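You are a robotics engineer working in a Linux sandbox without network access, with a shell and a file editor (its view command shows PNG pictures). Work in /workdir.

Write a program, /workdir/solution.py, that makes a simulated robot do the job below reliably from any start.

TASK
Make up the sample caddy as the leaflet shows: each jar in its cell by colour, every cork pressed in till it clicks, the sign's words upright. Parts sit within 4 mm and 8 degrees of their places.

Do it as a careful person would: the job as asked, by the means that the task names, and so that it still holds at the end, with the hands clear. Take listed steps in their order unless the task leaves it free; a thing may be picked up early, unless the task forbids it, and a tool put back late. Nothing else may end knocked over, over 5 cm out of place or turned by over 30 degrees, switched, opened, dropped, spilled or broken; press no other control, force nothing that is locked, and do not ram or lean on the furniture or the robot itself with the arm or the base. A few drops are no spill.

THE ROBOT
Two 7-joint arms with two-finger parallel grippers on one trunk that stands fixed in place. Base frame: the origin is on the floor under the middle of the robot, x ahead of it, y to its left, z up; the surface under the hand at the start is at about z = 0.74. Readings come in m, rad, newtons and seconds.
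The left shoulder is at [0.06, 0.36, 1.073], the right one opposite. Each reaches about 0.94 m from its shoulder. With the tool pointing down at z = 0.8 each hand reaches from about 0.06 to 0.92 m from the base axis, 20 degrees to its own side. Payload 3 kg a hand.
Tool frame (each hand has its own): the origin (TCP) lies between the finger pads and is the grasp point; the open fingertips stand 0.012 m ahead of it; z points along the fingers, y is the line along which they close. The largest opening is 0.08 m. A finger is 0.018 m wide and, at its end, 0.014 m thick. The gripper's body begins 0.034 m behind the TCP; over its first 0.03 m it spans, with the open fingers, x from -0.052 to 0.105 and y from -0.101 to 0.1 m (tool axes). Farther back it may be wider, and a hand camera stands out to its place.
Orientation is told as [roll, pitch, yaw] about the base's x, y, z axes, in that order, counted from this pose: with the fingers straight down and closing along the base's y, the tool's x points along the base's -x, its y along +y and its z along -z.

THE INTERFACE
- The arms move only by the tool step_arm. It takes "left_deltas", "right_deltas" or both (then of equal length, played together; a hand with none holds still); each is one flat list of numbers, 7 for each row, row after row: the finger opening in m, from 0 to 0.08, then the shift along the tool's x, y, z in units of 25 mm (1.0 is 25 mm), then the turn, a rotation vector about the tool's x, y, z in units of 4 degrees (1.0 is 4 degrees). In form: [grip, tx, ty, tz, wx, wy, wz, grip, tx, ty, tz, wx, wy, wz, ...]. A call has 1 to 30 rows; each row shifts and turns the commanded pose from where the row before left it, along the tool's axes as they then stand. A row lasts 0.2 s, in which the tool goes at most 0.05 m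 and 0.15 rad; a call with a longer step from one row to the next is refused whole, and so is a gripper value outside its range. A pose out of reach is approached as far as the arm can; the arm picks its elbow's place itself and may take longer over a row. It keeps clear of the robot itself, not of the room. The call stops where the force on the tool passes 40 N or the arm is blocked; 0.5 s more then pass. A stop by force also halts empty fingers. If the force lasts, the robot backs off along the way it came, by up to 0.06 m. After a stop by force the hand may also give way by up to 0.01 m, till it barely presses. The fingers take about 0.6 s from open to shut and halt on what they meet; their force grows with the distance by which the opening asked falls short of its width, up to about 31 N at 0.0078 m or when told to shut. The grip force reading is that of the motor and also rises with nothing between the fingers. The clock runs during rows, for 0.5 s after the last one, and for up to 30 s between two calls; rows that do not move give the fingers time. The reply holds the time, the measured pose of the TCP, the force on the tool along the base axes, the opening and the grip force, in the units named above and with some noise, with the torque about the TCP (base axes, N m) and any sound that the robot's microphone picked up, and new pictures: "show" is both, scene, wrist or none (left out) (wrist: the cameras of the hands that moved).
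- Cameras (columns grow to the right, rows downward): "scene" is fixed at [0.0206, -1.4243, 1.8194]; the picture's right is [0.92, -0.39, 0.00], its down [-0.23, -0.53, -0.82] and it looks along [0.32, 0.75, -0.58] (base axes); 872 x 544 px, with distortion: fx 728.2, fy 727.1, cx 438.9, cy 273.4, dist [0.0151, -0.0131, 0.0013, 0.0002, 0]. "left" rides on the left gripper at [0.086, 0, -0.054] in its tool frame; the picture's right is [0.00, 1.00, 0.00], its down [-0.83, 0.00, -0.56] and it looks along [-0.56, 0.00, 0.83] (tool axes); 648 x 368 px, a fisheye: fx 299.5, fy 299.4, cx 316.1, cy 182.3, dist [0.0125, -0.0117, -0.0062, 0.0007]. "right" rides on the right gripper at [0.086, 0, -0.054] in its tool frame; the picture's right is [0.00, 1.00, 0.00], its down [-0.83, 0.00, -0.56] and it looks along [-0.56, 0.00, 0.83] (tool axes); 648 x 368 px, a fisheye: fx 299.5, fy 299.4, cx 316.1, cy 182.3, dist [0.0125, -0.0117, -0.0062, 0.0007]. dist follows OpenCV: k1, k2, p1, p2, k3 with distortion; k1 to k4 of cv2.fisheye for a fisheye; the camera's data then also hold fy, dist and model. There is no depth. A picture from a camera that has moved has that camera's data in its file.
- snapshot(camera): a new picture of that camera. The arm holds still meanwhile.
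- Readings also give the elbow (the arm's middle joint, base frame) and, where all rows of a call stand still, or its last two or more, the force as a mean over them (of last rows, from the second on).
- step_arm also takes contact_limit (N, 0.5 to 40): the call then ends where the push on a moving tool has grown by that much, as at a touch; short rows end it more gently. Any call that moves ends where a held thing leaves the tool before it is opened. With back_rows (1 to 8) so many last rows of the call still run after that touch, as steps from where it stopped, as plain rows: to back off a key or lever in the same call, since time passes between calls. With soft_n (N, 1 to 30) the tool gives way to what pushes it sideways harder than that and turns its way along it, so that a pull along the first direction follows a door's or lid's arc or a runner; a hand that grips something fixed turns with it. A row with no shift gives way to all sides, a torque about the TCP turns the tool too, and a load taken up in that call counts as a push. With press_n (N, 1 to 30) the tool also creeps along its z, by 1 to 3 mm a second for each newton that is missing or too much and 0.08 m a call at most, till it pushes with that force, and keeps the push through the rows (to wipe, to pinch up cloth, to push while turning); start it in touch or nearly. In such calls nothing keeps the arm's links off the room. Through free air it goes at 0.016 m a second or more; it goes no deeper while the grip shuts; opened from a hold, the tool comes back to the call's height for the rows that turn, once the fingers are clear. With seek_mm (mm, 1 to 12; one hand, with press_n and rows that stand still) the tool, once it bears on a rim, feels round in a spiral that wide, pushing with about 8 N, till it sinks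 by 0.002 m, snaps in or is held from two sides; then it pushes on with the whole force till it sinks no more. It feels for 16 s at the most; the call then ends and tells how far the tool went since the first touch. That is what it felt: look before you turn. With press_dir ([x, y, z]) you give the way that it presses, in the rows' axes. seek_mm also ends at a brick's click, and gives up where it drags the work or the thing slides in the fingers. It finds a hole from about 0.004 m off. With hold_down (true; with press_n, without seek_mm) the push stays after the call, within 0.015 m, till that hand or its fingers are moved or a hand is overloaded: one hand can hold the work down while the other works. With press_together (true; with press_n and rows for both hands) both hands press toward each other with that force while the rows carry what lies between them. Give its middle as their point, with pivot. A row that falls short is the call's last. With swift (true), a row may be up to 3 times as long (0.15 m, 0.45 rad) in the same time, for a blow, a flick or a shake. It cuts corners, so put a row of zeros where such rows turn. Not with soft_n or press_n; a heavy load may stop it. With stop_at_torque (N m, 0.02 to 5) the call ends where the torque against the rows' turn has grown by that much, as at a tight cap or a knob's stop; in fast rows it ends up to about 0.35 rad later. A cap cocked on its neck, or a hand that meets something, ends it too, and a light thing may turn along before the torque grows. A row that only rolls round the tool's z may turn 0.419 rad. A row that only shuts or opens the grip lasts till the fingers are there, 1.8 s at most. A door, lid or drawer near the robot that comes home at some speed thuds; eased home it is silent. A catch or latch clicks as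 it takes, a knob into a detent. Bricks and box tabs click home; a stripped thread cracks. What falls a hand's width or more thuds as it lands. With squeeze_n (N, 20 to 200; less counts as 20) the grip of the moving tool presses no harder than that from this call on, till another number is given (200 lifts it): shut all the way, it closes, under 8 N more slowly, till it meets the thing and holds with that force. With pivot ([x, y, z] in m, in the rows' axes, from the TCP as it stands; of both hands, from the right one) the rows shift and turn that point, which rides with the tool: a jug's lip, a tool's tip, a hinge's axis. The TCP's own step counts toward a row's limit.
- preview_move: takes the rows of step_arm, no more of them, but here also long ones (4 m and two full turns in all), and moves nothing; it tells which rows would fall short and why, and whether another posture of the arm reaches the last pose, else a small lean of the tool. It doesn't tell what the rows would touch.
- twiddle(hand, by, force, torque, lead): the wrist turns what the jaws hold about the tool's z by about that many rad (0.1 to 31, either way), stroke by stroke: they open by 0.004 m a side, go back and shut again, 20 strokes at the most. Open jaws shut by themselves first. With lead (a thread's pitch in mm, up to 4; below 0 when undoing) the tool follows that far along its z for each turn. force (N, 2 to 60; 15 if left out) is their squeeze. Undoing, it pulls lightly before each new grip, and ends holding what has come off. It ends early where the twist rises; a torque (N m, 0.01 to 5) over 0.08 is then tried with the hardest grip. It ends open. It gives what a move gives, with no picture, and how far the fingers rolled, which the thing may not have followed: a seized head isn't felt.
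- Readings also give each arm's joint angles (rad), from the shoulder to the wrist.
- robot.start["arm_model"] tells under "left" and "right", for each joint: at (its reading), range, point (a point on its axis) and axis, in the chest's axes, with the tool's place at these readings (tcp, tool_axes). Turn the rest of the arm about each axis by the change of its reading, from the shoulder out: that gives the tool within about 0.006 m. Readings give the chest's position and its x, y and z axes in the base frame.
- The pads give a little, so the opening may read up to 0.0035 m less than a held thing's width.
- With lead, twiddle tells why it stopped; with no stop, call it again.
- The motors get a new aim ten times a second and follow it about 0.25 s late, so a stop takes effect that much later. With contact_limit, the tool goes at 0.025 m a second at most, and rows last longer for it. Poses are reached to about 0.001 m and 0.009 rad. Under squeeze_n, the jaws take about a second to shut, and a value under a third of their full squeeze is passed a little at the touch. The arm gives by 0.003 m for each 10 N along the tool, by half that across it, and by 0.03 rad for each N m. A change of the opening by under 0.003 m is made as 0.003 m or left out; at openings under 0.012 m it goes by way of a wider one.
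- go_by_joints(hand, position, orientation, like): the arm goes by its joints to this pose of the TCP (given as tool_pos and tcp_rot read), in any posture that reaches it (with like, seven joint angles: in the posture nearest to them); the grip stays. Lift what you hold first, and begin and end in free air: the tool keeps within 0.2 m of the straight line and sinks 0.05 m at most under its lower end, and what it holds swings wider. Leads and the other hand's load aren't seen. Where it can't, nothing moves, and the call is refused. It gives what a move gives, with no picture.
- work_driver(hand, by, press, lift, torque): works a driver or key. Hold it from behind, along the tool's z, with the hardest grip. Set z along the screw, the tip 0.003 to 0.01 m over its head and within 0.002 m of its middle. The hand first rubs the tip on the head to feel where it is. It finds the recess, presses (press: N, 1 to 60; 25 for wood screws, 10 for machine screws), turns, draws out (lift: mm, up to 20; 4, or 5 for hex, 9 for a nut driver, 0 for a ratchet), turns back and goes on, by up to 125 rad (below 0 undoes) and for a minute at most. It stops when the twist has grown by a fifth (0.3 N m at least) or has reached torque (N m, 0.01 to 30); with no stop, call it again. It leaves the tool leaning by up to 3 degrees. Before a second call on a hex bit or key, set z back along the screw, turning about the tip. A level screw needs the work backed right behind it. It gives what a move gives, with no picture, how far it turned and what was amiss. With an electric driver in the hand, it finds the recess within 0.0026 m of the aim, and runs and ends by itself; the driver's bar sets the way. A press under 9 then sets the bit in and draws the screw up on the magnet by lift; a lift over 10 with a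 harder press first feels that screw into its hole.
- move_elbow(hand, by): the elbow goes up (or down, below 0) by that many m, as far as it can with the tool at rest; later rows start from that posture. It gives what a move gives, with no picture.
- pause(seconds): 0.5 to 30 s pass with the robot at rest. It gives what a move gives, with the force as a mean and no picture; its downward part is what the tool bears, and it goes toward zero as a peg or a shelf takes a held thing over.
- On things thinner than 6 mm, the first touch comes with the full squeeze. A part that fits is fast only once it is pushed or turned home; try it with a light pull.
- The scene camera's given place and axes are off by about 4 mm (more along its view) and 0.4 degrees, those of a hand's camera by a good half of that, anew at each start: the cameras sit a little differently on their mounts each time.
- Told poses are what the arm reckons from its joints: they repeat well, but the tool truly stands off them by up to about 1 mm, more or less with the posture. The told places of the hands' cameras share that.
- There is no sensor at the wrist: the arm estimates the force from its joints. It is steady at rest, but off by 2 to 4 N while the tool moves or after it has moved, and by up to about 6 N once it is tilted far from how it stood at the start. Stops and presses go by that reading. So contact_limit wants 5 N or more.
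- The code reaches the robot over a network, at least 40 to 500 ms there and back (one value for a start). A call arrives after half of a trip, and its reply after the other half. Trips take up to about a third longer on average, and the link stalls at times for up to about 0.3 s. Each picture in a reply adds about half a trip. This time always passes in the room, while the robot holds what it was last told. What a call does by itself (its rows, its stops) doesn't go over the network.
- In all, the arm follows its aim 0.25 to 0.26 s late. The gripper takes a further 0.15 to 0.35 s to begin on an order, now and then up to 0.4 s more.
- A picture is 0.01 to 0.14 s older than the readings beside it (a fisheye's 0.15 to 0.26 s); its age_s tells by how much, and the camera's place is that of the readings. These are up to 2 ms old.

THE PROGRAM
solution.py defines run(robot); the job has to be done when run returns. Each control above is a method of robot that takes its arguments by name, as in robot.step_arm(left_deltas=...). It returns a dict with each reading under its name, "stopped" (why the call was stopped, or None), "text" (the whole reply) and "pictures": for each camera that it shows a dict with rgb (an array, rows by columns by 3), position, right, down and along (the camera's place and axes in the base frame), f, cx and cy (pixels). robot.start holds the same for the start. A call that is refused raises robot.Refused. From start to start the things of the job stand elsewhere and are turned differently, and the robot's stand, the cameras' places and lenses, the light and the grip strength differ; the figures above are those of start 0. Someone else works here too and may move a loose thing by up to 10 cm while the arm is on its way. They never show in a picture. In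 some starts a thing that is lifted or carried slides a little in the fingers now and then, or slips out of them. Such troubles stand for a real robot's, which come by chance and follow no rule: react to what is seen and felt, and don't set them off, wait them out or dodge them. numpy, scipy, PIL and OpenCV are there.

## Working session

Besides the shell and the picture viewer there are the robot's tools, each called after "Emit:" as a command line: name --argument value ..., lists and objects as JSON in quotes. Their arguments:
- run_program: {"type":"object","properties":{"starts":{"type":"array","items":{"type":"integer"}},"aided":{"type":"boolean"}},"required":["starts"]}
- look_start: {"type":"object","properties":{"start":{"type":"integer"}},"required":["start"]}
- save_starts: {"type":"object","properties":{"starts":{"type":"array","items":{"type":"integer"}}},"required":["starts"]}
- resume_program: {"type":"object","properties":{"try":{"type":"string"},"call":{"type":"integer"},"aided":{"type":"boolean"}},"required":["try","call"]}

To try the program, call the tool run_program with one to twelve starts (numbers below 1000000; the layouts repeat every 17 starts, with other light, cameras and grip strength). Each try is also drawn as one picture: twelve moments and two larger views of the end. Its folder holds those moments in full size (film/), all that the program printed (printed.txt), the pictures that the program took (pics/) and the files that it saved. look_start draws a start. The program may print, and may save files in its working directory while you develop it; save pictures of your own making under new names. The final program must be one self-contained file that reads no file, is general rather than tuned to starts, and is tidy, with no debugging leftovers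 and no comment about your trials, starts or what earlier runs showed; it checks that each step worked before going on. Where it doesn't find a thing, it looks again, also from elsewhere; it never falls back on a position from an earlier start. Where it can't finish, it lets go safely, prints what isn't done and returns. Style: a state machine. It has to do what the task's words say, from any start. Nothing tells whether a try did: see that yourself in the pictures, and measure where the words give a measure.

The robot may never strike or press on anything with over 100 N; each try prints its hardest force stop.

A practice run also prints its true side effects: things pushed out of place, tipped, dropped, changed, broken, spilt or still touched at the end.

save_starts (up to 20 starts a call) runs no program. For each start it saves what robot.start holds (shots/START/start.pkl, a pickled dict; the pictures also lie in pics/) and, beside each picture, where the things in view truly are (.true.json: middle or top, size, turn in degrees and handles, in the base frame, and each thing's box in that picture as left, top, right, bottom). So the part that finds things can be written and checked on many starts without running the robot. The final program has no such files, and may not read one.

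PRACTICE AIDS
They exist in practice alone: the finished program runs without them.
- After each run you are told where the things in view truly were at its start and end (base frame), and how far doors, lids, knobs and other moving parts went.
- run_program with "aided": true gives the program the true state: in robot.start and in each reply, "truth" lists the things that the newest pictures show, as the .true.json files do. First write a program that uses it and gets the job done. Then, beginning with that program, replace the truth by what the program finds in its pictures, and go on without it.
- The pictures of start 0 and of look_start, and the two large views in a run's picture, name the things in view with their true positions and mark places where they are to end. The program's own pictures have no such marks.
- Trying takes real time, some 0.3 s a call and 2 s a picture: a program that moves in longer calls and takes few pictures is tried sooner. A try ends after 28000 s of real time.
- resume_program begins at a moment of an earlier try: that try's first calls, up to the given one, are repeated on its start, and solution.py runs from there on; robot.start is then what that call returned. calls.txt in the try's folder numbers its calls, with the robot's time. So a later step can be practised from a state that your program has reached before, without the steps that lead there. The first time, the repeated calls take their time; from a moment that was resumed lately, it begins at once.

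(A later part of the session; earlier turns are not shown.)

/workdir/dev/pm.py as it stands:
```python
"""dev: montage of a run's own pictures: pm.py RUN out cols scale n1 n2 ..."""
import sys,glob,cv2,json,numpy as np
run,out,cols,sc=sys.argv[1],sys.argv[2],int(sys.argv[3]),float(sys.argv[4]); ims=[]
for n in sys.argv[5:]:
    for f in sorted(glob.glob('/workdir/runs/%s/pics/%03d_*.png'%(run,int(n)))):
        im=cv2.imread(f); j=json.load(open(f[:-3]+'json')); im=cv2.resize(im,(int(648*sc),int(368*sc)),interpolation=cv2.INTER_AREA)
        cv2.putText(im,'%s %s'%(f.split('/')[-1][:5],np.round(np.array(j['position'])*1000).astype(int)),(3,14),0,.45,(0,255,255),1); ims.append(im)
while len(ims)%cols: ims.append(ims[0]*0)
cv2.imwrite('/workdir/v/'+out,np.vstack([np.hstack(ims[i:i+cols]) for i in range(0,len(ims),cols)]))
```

View /workdir/v/b.png

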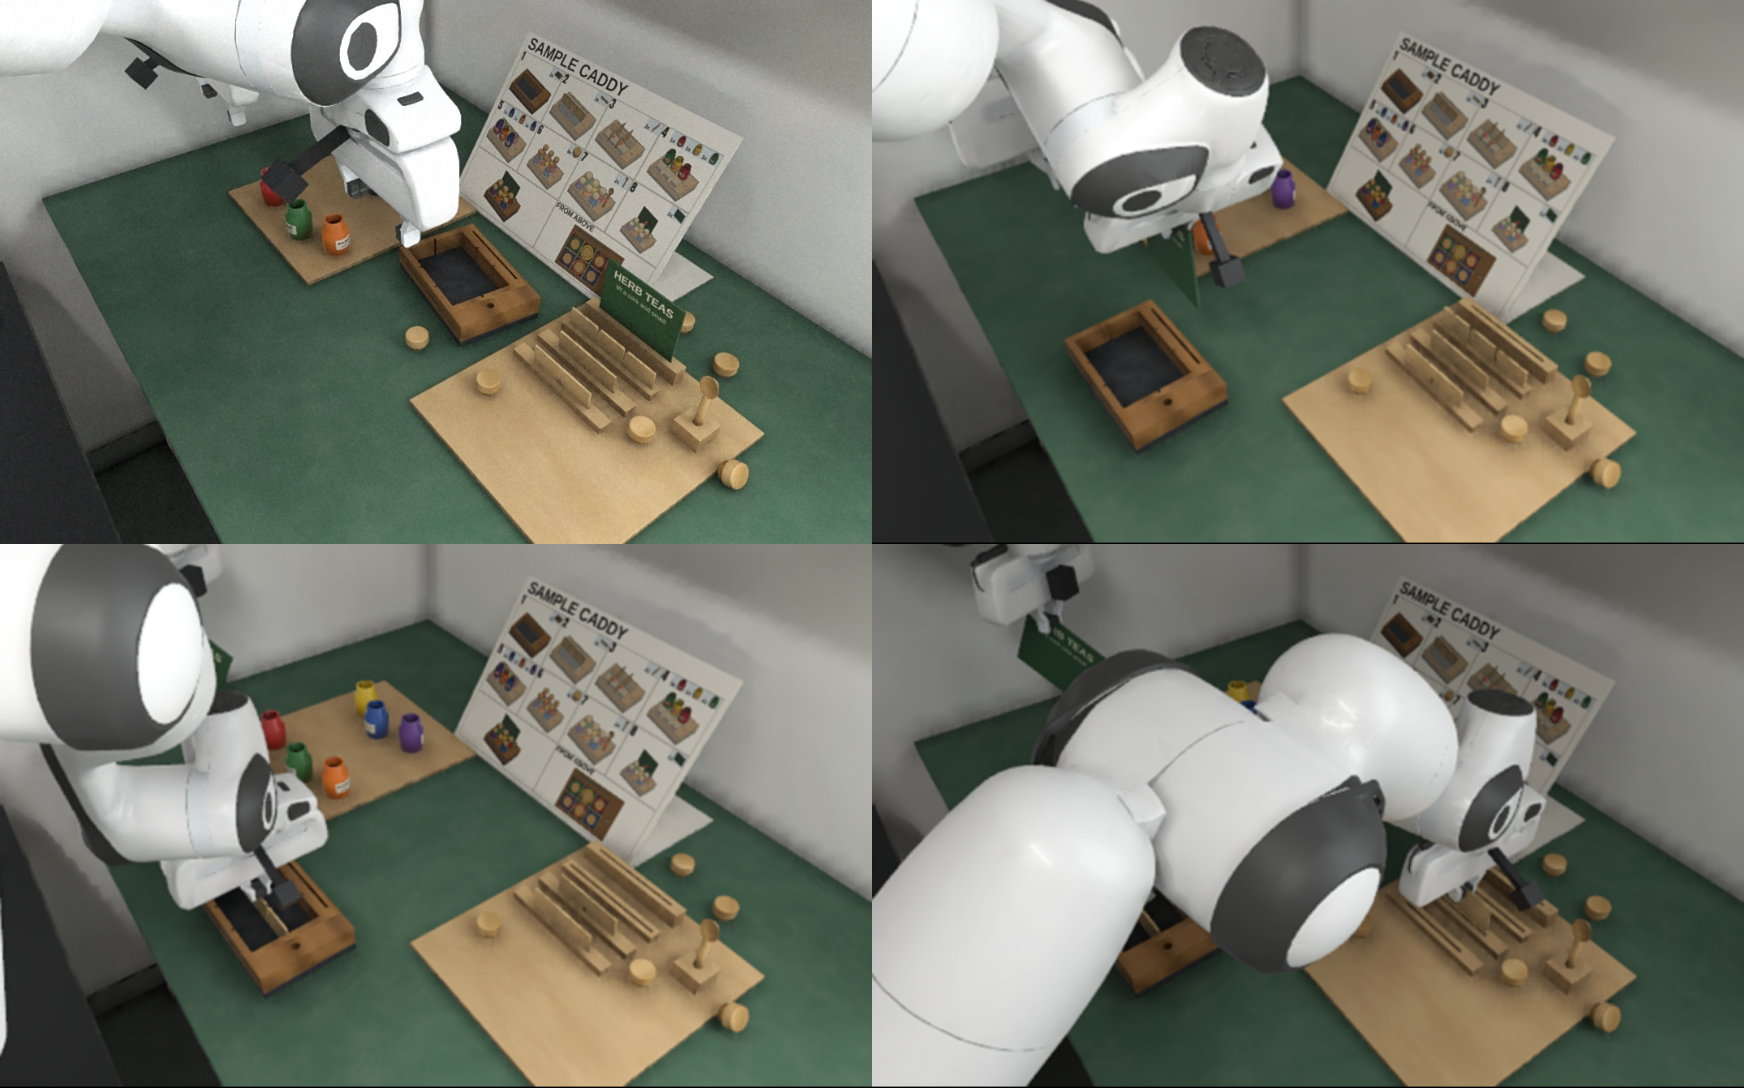

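View /workdir/v/a.png

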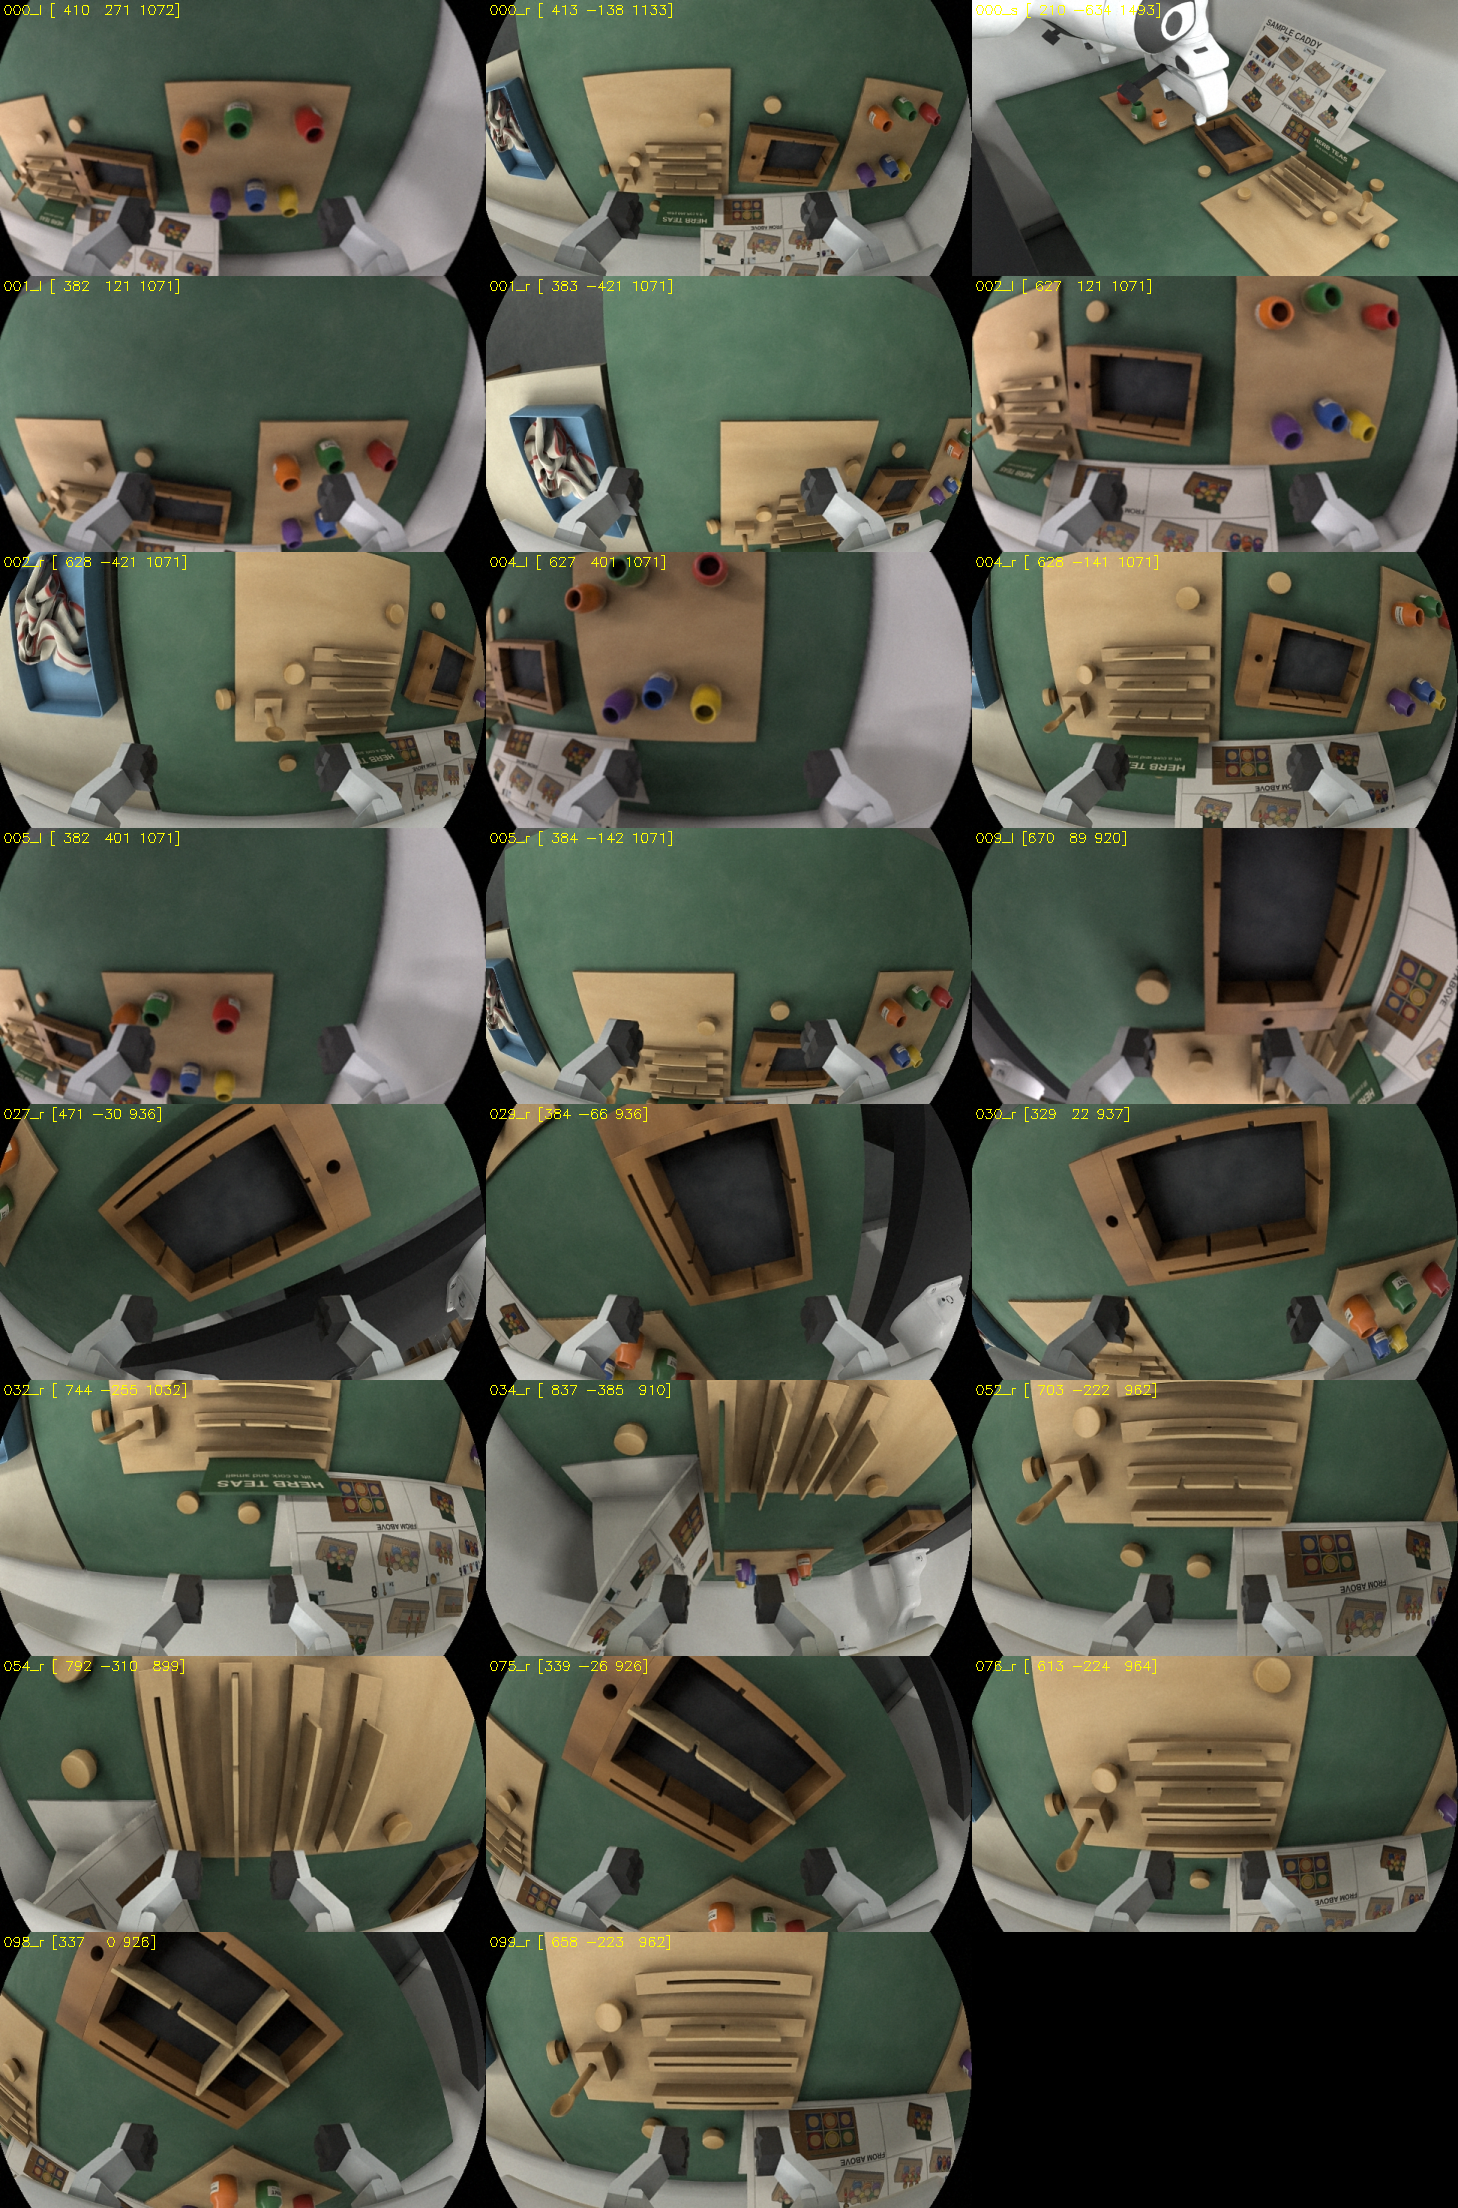

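```bash
cd /workdir; python3 - <<'E'
import cv2,glob,numpy as np
ims=[]
for r in sorted(glob.glob('runs/033_start*')):
    f=sorted(glob.glob(r+'/film/*'))[1]; im=cv2.resize(cv2.imread(f),(560,350),interpolation=cv2.INTER_AREA); cv2.putText(im,r[-3:]+' '+f.split('/')[-1],(5,20),0,.6,(0,255,255),2); ims.append(im)
cv2.imwrite('v/b.png',np.vstack([np.hstack(ims[i:i+3]) for i in range(0,12,3)]))
E
python3 dev/pm.py 033_start214 a.png 3 0.75 21 23 24
for r in runs/03[012]_start*; do echo "$r $(awk '/== bring_caddy/{f=1} /== calibrate/{f=0} f' $r/log.txt | grep 'play' | grep 'vs truth' | sed 's/.*vs truth//' | tr '\n' '|' | cut -c1-230)"; done
```

```text
runs/030_start152  [1.1 -0.7 7.1] tilt 6 yaw 178.0| [0.8 1.0 6.2] tilt 5 yaw -90.0| [-0.7 0.9 1.6] tilt 0 yaw -90.0|
runs/030_start153  [0.2 -0.1 0.2] tilt 0 yaw 12.0| [-0.3 0.9 0.3] tilt 1 yaw -90.0| [-0.2 0.2 0.1] tilt 0 yaw -90.0|
runs/030_start154  [0.4 0.3 -0.3] tilt 0 yaw -177.0| [-0.7 0.2 -0.2] tilt 1 yaw -91.0| [-0.9 -0.0 -0.3] tilt 0 yaw -90.0|
runs/030_start155  [0.5 -0.1 0.8] tilt 1 yaw 152.0| [-0.1 0.8 1.5] tilt 1 yaw -91.0| [0.1 1.2 0.6] tilt 0 yaw -90.0|
runs/030_start156  [3.7 2.7 9.4] tilt 9 yaw -91.0| [2.7 2.1 7.4] tilt 6 yaw -90.0| [0.8 2.6 1.8] tilt 0 yaw -90.0|
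runs/030_start157  [-0.2 1.8 0.6] tilt 0 yaw 162.0| [-2.3 -0.5 0.2] tilt 1 yaw -90.0| [-1.4 -0.8 0.4] tilt 0 yaw -90.0|
runs/030_start158  [-1.3 -1.9 0.5] tilt 0 yaw -34.0| [-2.6 0.7 0.3] tilt 1 yaw -89.0| [-2.3 0.7 0.5] tilt 0 yaw -90.0|
runs/030_start159  [-1.0 2.5 -0.5] tilt 0 yaw 170.0| [-1.2 -1.3 -0.1] tilt 0 yaw -91.0| [-0.9 -1.9 -0.1] tilt 0 yaw -90.0|
runs/030_start160  [1.2 2.9 1.8] tilt 2 yaw -109.0| [0.6 2.9 3.2] tilt 3 yaw -90.0| [0.0 3.0 1.1] tilt 0 yaw -90.0|
runs/030_start161  [-1.4 1.8 -0.3] tilt 0 yaw 145.0| [-1.2 -1.4 -0.1] tilt 0 yaw -90.0| [-1.0 -2.1 0.1] tilt 0 yaw -90.0|
runs/030_start162  [2.4 0.4 10.9] tilt 10 yaw -90.0| [1.5 0.7 8.2] tilt 6 yaw -90.0| [-0.4 1.0 2.1] tilt 0 yaw -90.0|
runs/030_start163  [0.6 -1.6 0.4] tilt 0 yaw -98.0| [1.2 -1.9 0.5] tilt 0 yaw -90.0| [1.3 -2.4 0.1] tilt 0 yaw -90.0|
runs/031_start164  [-5.2 -4.2 0.4] tilt 1 yaw -4.0| [-4.4 3.3 0.8] tilt 2 yaw -90.0| [-4.3 3.5 0.9] tilt 0 yaw -90.0|
runs/031_start165  [-1.8 -0.4 0.5] tilt 0 yaw -12.0| [-1.1 2.1 0.2] tilt 1 yaw -90.0| [-1.0 1.4 0.2] tilt 0 yaw -90.0|
runs/031_start166  [-2.2 -3.5 -0.5] tilt 0 yaw 49.0| [-0.8 3.8 -0.3] tilt 0 yaw -90.0| [-1.1 4.3 0.2] tilt 0 yaw -90.0|
runs/031_start167  [-2.0 3.3 0.0] tilt 1 yaw -74.0| [-1.1 3.7 0.9] tilt 0 yaw -89.0| [-0.6 3.9 0.1] tilt 0 yaw -90.0|
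runs/031_start168  [-0.9 -0.7 -0.1] tilt 0 yaw -90.0| [-0.4 -0.7 0.4] tilt 0 yaw -90.0| [-0.8 -1.4 0.3] tilt 0 yaw -90.0|
runs/031_start169  [0.5 -0.5 0.8] tilt 1 yaw 177.0| [0.8 -0.5 1.3] tilt 1 yaw -90.0| [0.1 -0.6 0.8] tilt 0 yaw -90.0|
runs/031_start170  [2.2 0.8 0.5] tilt 0 yaw 12.0| [1.8 -1.9 -0.2] tilt 0 yaw -90.0| [1.2 -2.7 0.1] tilt 0 yaw -90.0|
runs/031_start171  [-2.4 0.2 -0.3] tilt 0 yaw -177.0| [-0.2 -2.3 -0.1] tilt 0 yaw -90.0| [-0.4 -2.2 0.1] tilt 0 yaw -90.0|
runs/031_start172  [4.9 -2.9 3.1] tilt 3 yaw 153.0| [1.2 6.9 5.4] tilt 5 yaw -91.0| [0.4 6.2 1.8] tilt 0 yaw -90.0|
runs/031_start173  [-0.7 -2.5 1.1] tilt 1 yaw -90.0| [-1.2 -3.3 1.2] tilt 1 yaw -90.0| [-1.5 -3.7 0.1] tilt 0 yaw -90.0|
runs/032_start174  [-0.6 1.2 7.3] tilt 7 yaw 167.0| [0.4 -1.1 6.8] tilt 6 yaw -90.0| [-0.9 -1.9 1.5] tilt 0 yaw -90.0|
runs/032_start175  [1.4 -0.3 0.1] tilt 0 yaw -33.0| [1.2 -0.8 -0.1] tilt 0 yaw -90.0| [0.8 -0.3 -0.2] tilt 0 yaw -90.0|
runs/032_start176  [3.7 -0.8 0.3] tilt 0 yaw 171.0| [0.5 3.8 0.0] tilt 0 yaw -90.0| [0.3 4.5 0.6] tilt 0 yaw -90.0|
runs/032_start177  [0.1 -1.5 4.4] tilt 4 yaw -109.0| [2.2 -1.8 5.8] tilt 5 yaw -90.0| [0.2 -1.2 1.2] tilt 0 yaw -90.0|
runs/032_start178  [-1.9 1.6 0.1] tilt 0 yaw 145.0| [-1.0 -0.0 0.4] tilt 0 yaw -91.0| [-0.6 -0.1 0.4] tilt 0 yaw -90.0|
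runs/032_start179  [-0.4 2.3 -0.1] tilt 0 yaw -90.0| [-0.3 1.5 0.7] tilt 0 yaw -90.0| [-0.8 1.9 0.4] tilt 0 yaw -90.0|
runs/032_start180  [2.8 -0.9 8.7] tilt 8 yaw -98.0| [-1.6 0.3 0.1] tilt 1 yaw -95.0| [-1.6 0.6 0.0] tilt 1 yaw -90.0| [-1.5 0.1 0.4] tilt 0 yaw -90.0|
runs/032_start181  [-1.9 0.5 -0.3] tilt 0 yaw -5.0| [0.1 2.5 0.5] tilt 1 yaw -90.0| [-0.4 2.5 0.4] tilt 0 yaw -90.0|
runs/032_start182  [2.6 -0.8 0.3] tilt 0 yaw -15.0| [0.4 -3.1 0.4] tilt 0 yaw -90.0| [0.4 -3.1 -0.1] tilt 0 yaw -90.0|
runs/032_start183  [0.7 0.2 0.1] tilt 0 yaw 48.0| [0.5 -0.4 0.1] tilt 0 yaw -90.0| [0.5 -0.7 -0.0] tilt 0 yaw -90.0|
runs/032_start184  [-2.3 5.7 1.2] tilt 1 yaw -74.0| [-0.3 5.8 1.1] tilt 1 yaw -89.0| [-0.2 6.2 0.5] tilt 0 yaw -89.0|
runs/032_start185  [-0.9 -2.3 0.3] tilt 1 yaw -90.0| [-0.4 -2.3 0.6] tilt 1 yaw -90.0| [-0.7 -2.2 0.1] tilt 0 yaw -90.0|
```

View /workdir/v/b.png

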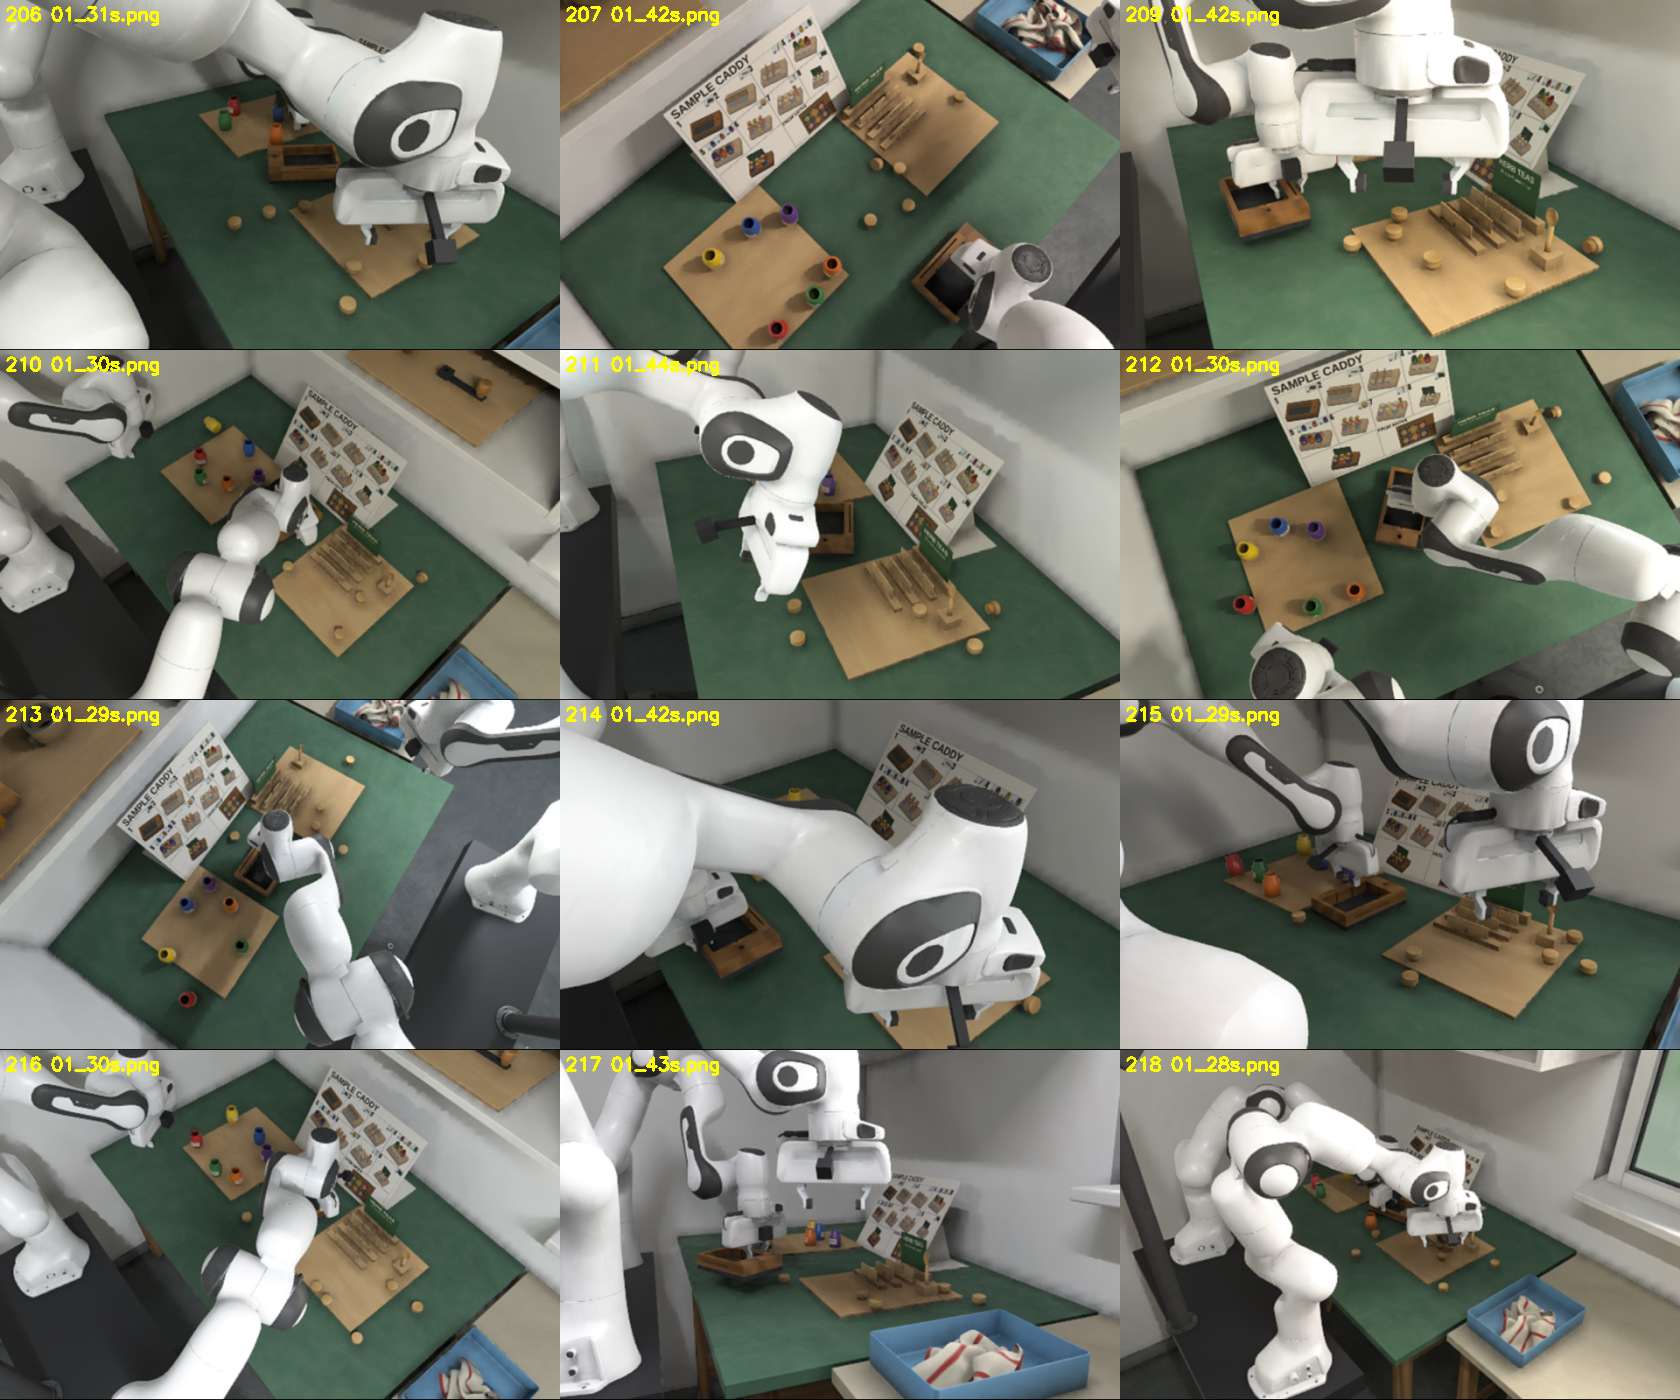

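View /workdir/v/a.png

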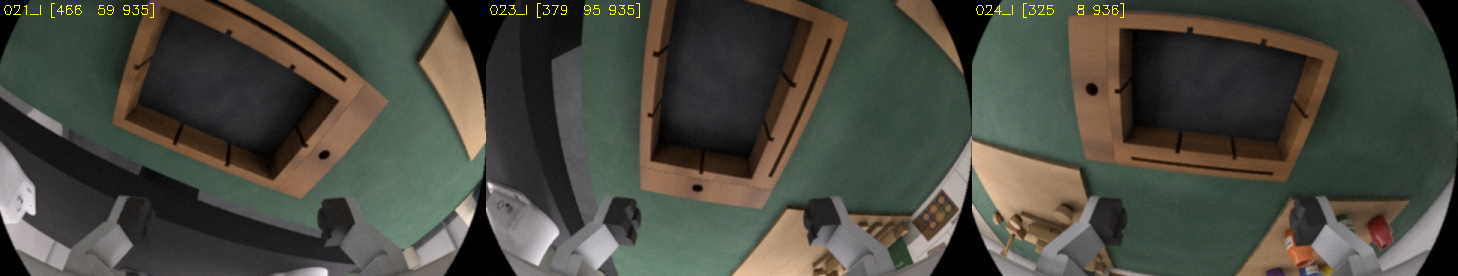

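```bash
cd /workdir; for s in 207 211 212 217; do echo "$s: $(ls runs/033_start$s/pics | grep png | sed 's/\.png//; s/_left/l/; s/_right/r/' | tr '\n' ' ')"; done; sed -n 1,60p src/c_parts.py; grep -n "SPOON" src/c_parts.py src/h_scene.py; cat dev/drop.py; cat dev/x8.py
```

```text
207: 000l 000r 000_scene 001l 001r 002l 002r 004l 004r 005l 005r 009l 021l 023l 024l 027r 029r 030r 032r 034r 042r 043r 045r 053l 063r 065r 071r 079r 085r 087r 088r 094r 102r 108r 109r 111r 116r 126r 131r 135r 144l 149l 157l 158l 162l 170l 171l 176l 183l 184l 189l 196l 198l 202l 210l 211l 215l 223l 226l 235r 236r 237r 238r 239r 244r 251r 256r 258r 262r 269r 274r 276r 280r 287r 292r 294r 295r 299r 307r 312r 313r 314r 315r 316r 319r 321r 322r 323r 327r 335r 340r 341r 342r 343r 344r 353r 354r 355r 363r 368r 375r 380r 381r 382r 388r 395r 397l 398r 411l 413r 414r 420r 
211: 000l 000r 000_scene 001l 001r 002l 002r 004l 004r 005l 005r 009l 018l 018r 020l 020r 021l 021r 023l 023r 026l 038l 040l 041l 044r 046r 047r 049r 050r 058r 059r 061r 072l 081r 083r 089r 098r 104r 105r 106r 112r 120r 126r 127r 128r 134r 142r 147r 151r 160l 164l 172l 173l 178l 185l 186l 191l 198l 199l 204l 211l 213l 217l 224l 226l 230l 237l 244l 253r 254r 255r 256r 257r 262r 269r 274r 275r 280r 287r 292r 294r 298r 307r 312r 313r 317r 325r 330r 331r 335r 343r 348r 349r 350r 353r 354r 355r 356r 357r 358r 366r 367r 368r 369r 378r 379r 381r 389r 394r 401r 406r 407r 408r 413r 422r 424l 425r 437l 440r 441r 449r 
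212: 000l 000r 000_scene 001l 001r 002l 002r 004l 004r 005l 005r 009r 023r 024r 026r 029l 030l 032l 035r 036r 044r 045r 047r 055l 065r 066r 072r 080r 086r 088r 089r 095r 103r 109r 110r 112r 117r 125r 131r 135r 144l 152l 159l 161l 165l 173l 174l 179l 186l 187l 192l 200l 201l 205l 213l 214l 218l 226l 229l 238r 239r 240r 241r 242r 247r 254r 259r 261r 265r 274r 279r 280r 284r 292r 297r 298r 302r 310r 315r 316r 320r 328r 333r 334r 335r 336r 338r 340r 350r 351r 352r 363r 371r 378r 383r 384r 385r 391r 398r 400l 401r 413l 416r 417r 423r 
217: 000l 000r 000_scene 001l 001r 002l 002r 004l 004r 005l 005r 009l 027l 028l 030l 033r 034r 036r 037r 039r 047l 057r 059r 065r 073r 079r 081r 082r 088r 096r 102r 103r 105r 110r 118r 124r 128r 140l 145l 152l 154l 158l 166l 167l 172l 179l 181l 185l 193l 194l 198l 206l 207l 211l 219l 222l 231r 232r 233r 235r 236r 244r 245r 246r 251r 258r 263r 265r 269r 276r 282r 283r 287r 294r 300r 301r 305r 312r 318r 319r 323r 330r 336r 337r 338r 339r 340r 341r 343r 344r 345r 352r 353r 365r 369r 376r 382r 383r 384r 389r 391r 392r 393r 395r 405r 406r 414r 421r 423l 424r 437l 439r 440r 448r 
# ------------------------------------------------------------------ the things of the job

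TABLE = 0.740
BOARD = 0.748

# The caddy's frame lies on the table under its middle: x toward the spoon, y toward the sign.
CADDY_FLOOR, CADDY_TOP = 0.014, 0.044
CAVITY_X, CAVITY_Y = (-0.088, 0.056), (-0.055, 0.040)
CAVITY_MIDDLE = (-0.016, -0.0075)
CELL_PITCH = 0.049
SLOT_MIDDLE = (-0.016, 0.056)
SPOON_HOLE = (0.080, -0.0075)

# The leaflet's view from above: (column from the spoon's end, row from the sign's side).
CELLS = {"red": (0, 0), "yellow": (1, 0), "green": (2, 0),
         "blue": (0, 1), "orange": (1, 1), "purple": (2, 1)}

LEAFLET_LEAN = 28
TABLE_COLOUR = (60, 81, 66)

# Middle and half width of the hue in degrees, then the ranges of saturation and value.
COLOURS = {
    "red": (1, 12, (0.50, 1), (0.12, 1)),
    "orange": (23, 8, (0.68, 1), (0.25, 1)),
    "yellow": (49, 10, (0.62, 1), (0.20, 1)),
    "green": (118, 22, (0.39, 1), (0.10, 1)),
    "blue": (222, 18, (0.35, 1), (0.12, 1)),
    "purple": (277, 28, (0.22, 1), (0.10, 1)),
    "tan": (34, 12, (0.20, 0.66), (0.25, 1)),
    "pale": (39, 6.5, (0.25, 0.52), (0.15, 1)),
    "wood": (29, 14, (0.28, 0.8), (0.10, 1)),
    "table": (137, 40, (0.13, 0.45), (0.08, 1)),
    "white": (0, 180, (0, 0.2), (0.3, 1)),
    "dark": (0, 180, (0, 0.35), (0, 0.22)),
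}


def caddy_shape():
    xs, ys, up = (-0.098, 0.098), (-0.065, 0.065), (0, CADDY_TOP)
    walls = [box(xs, ys, (0, CADDY_FLOOR))]
    walls += [box(xs, pair, up) for pair in zip(ys, CAVITY_Y)]
    walls += [box(pair, ys, up) for pair in zip(xs, CAVITY_X)]
    (x, y), half = SLOT_MIDDLE, np.array([-1, 1])
    lines = rectangle(xs, ys, CADDY_TOP) + rectangle(CAVITY_X, CAVITY_Y, CADDY_TOP)
    lines += rectangle(x + 0.0655 * half, y + 0.0019 * half, CADDY_TOP)
    lines += rectangle(CAVITY_X, CAVITY_Y, CADDY_FLOOR) + circle(*SPOON_HOLE, CADDY_TOP, 0.0055)
    return Blocks(walls, lines)


def rack_shape():
    """The rack's frame lies on its board under the sign, with the axes of the plates."""
    rails = [box((-0.083, 0.083), (y - 0.009, y + 0.009), (0, height))
             for y, height in ((0, 0.025), (-0.045, 0.012), (-0.09, 0.012), (-0.135, 0.012))]
    solids = rails + [box((0.133, 0.167), (-0.067, -0.033), (0, 0.025))]
    board = box((-0.10, 0.20), (-0.305, 0.025), (TABLE - BOARD, 0))
    return Blocks(solids + [board], sum(map(box_edges, solids + [board]), []), 0.008)


def leaflet_shape():
    """The sheet's rim, its printed border and the easel's foot; the frame leans with it, at its lower left corner."""
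src/c_parts.py:12:SPOON_HOLE = (0.080, -0.0075)
src/c_parts.py:46:    lines += rectangle(CAVITY_X, CAVITY_Y, CADDY_FLOOR) + circle(*SPOON_HOLE, CADDY_TOP, 0.0055)
src/c_parts.py:121:SPOON = Lathe([(0.002, 0), (0.005, 0.004), (0.005, 0.075), (0.012, 0.085), (0.012, 0.099), (0.003, 0.109)],
src/c_parts.py:134:    SPOON: spoon_figure(),
src/c_parts.py:141:TINTS[FIGURES[SPOON]] = [(np.outer(np.linspace(0.005, 0.1, 20), Z), "tan", 0.6, 1)]
src/c_parts.py:148:          CORK: (0.0, 0.0055), SPOON: (-0.002, 0.005), SIGN: (-0.002, 0.005)}
src/h_scene.py:40:        self.spoon = Part("spoon", SPOON, shift(*SPOON_HOLE, CADDY_FLOOR), 0.030, in_rack=shift(0.15, -0.05, 0))
src/h_scene.py:164:        along = 0.003 if shape in DIVIDERS else 0.0002 if shape in (CORK, SPOON) else 0.002
src/h_scene.py:167:        if shape not in DIVIDERS and (part.insertions or shape is not SPOON):
# ---- dev: forced drops.  _DROPS: {part name: rows of free flight after the grip at which it falls}
_DROPS={}; _flown=collections.Counter()
_play0=Rig.play
def _let_fall(rig,arm,way):
    log('  FORCED DROP',arm.load.name,len(way))
    rows=arm.rows(way)
    for k in range(max(0,len(way)-2),len(way)): rows[7*k]=0.012
    thing=arm.load; del _DROPS[thing.name]
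    rig.call(rig.robot.step_arm,{arm:way},**{arm.side+'_deltas':rows})
    _play0(rig,{arm:[arm.aim]})
def _play_drop(rig,ways,look=False,**o):
    for arm,way in ways.items():
        if arm.load and arm.load.name in _DROPS and not o and len(way)>3:
            left=_DROPS[arm.load.name]-_flown[arm.load.name]; _flown[arm.load.name]+=len(way)
            if left<=len(way): _let_fall(rig,arm,way[:min(30,max(1,left))])
    return _play0(rig,ways,look,**o)
Rig.play=_play_drop
def _rng(robot): return np.random.default_rng(int(abs(robot.start['left_tool_pos'][0]*1e4+robot.start['pictures']['left']['f']*1e3)))
# ---- dev: forced sign drops in the real state machine, short
def run(robot):
    _LOG[0]=open('log.txt','w'); g=_rng(robot)
    j=Job(Rec(robot,None)); _J[0]=j; s=j.scene
    j.given_up|=set(s.corks)|set(s.jars.values())|{s.spoon}|set(s.dividers[1:])
    _DROPS['sign']=int(g.integers(4,15))
    ch=Job.choose
    def choose(j):
        if j.holder(s.sign) and 'sign' not in _DROPS: return State.END
        if j.rig.robot.n>_CAP or j.troubles[State.CHOOSE,s.sign]>2: return State.END
        return ch(j)
    Job.choose=choose
    log('PLAN',_DROPS); print(_DROPS)
    try: j.run()
    except Exception:
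        log(traceback.format_exc()); print('EXC',traceback.format_exc().splitlines()[-1][:200])
    log('END'); print('sign held',bool(j.holder(s.sign)))
_CAP=110
```

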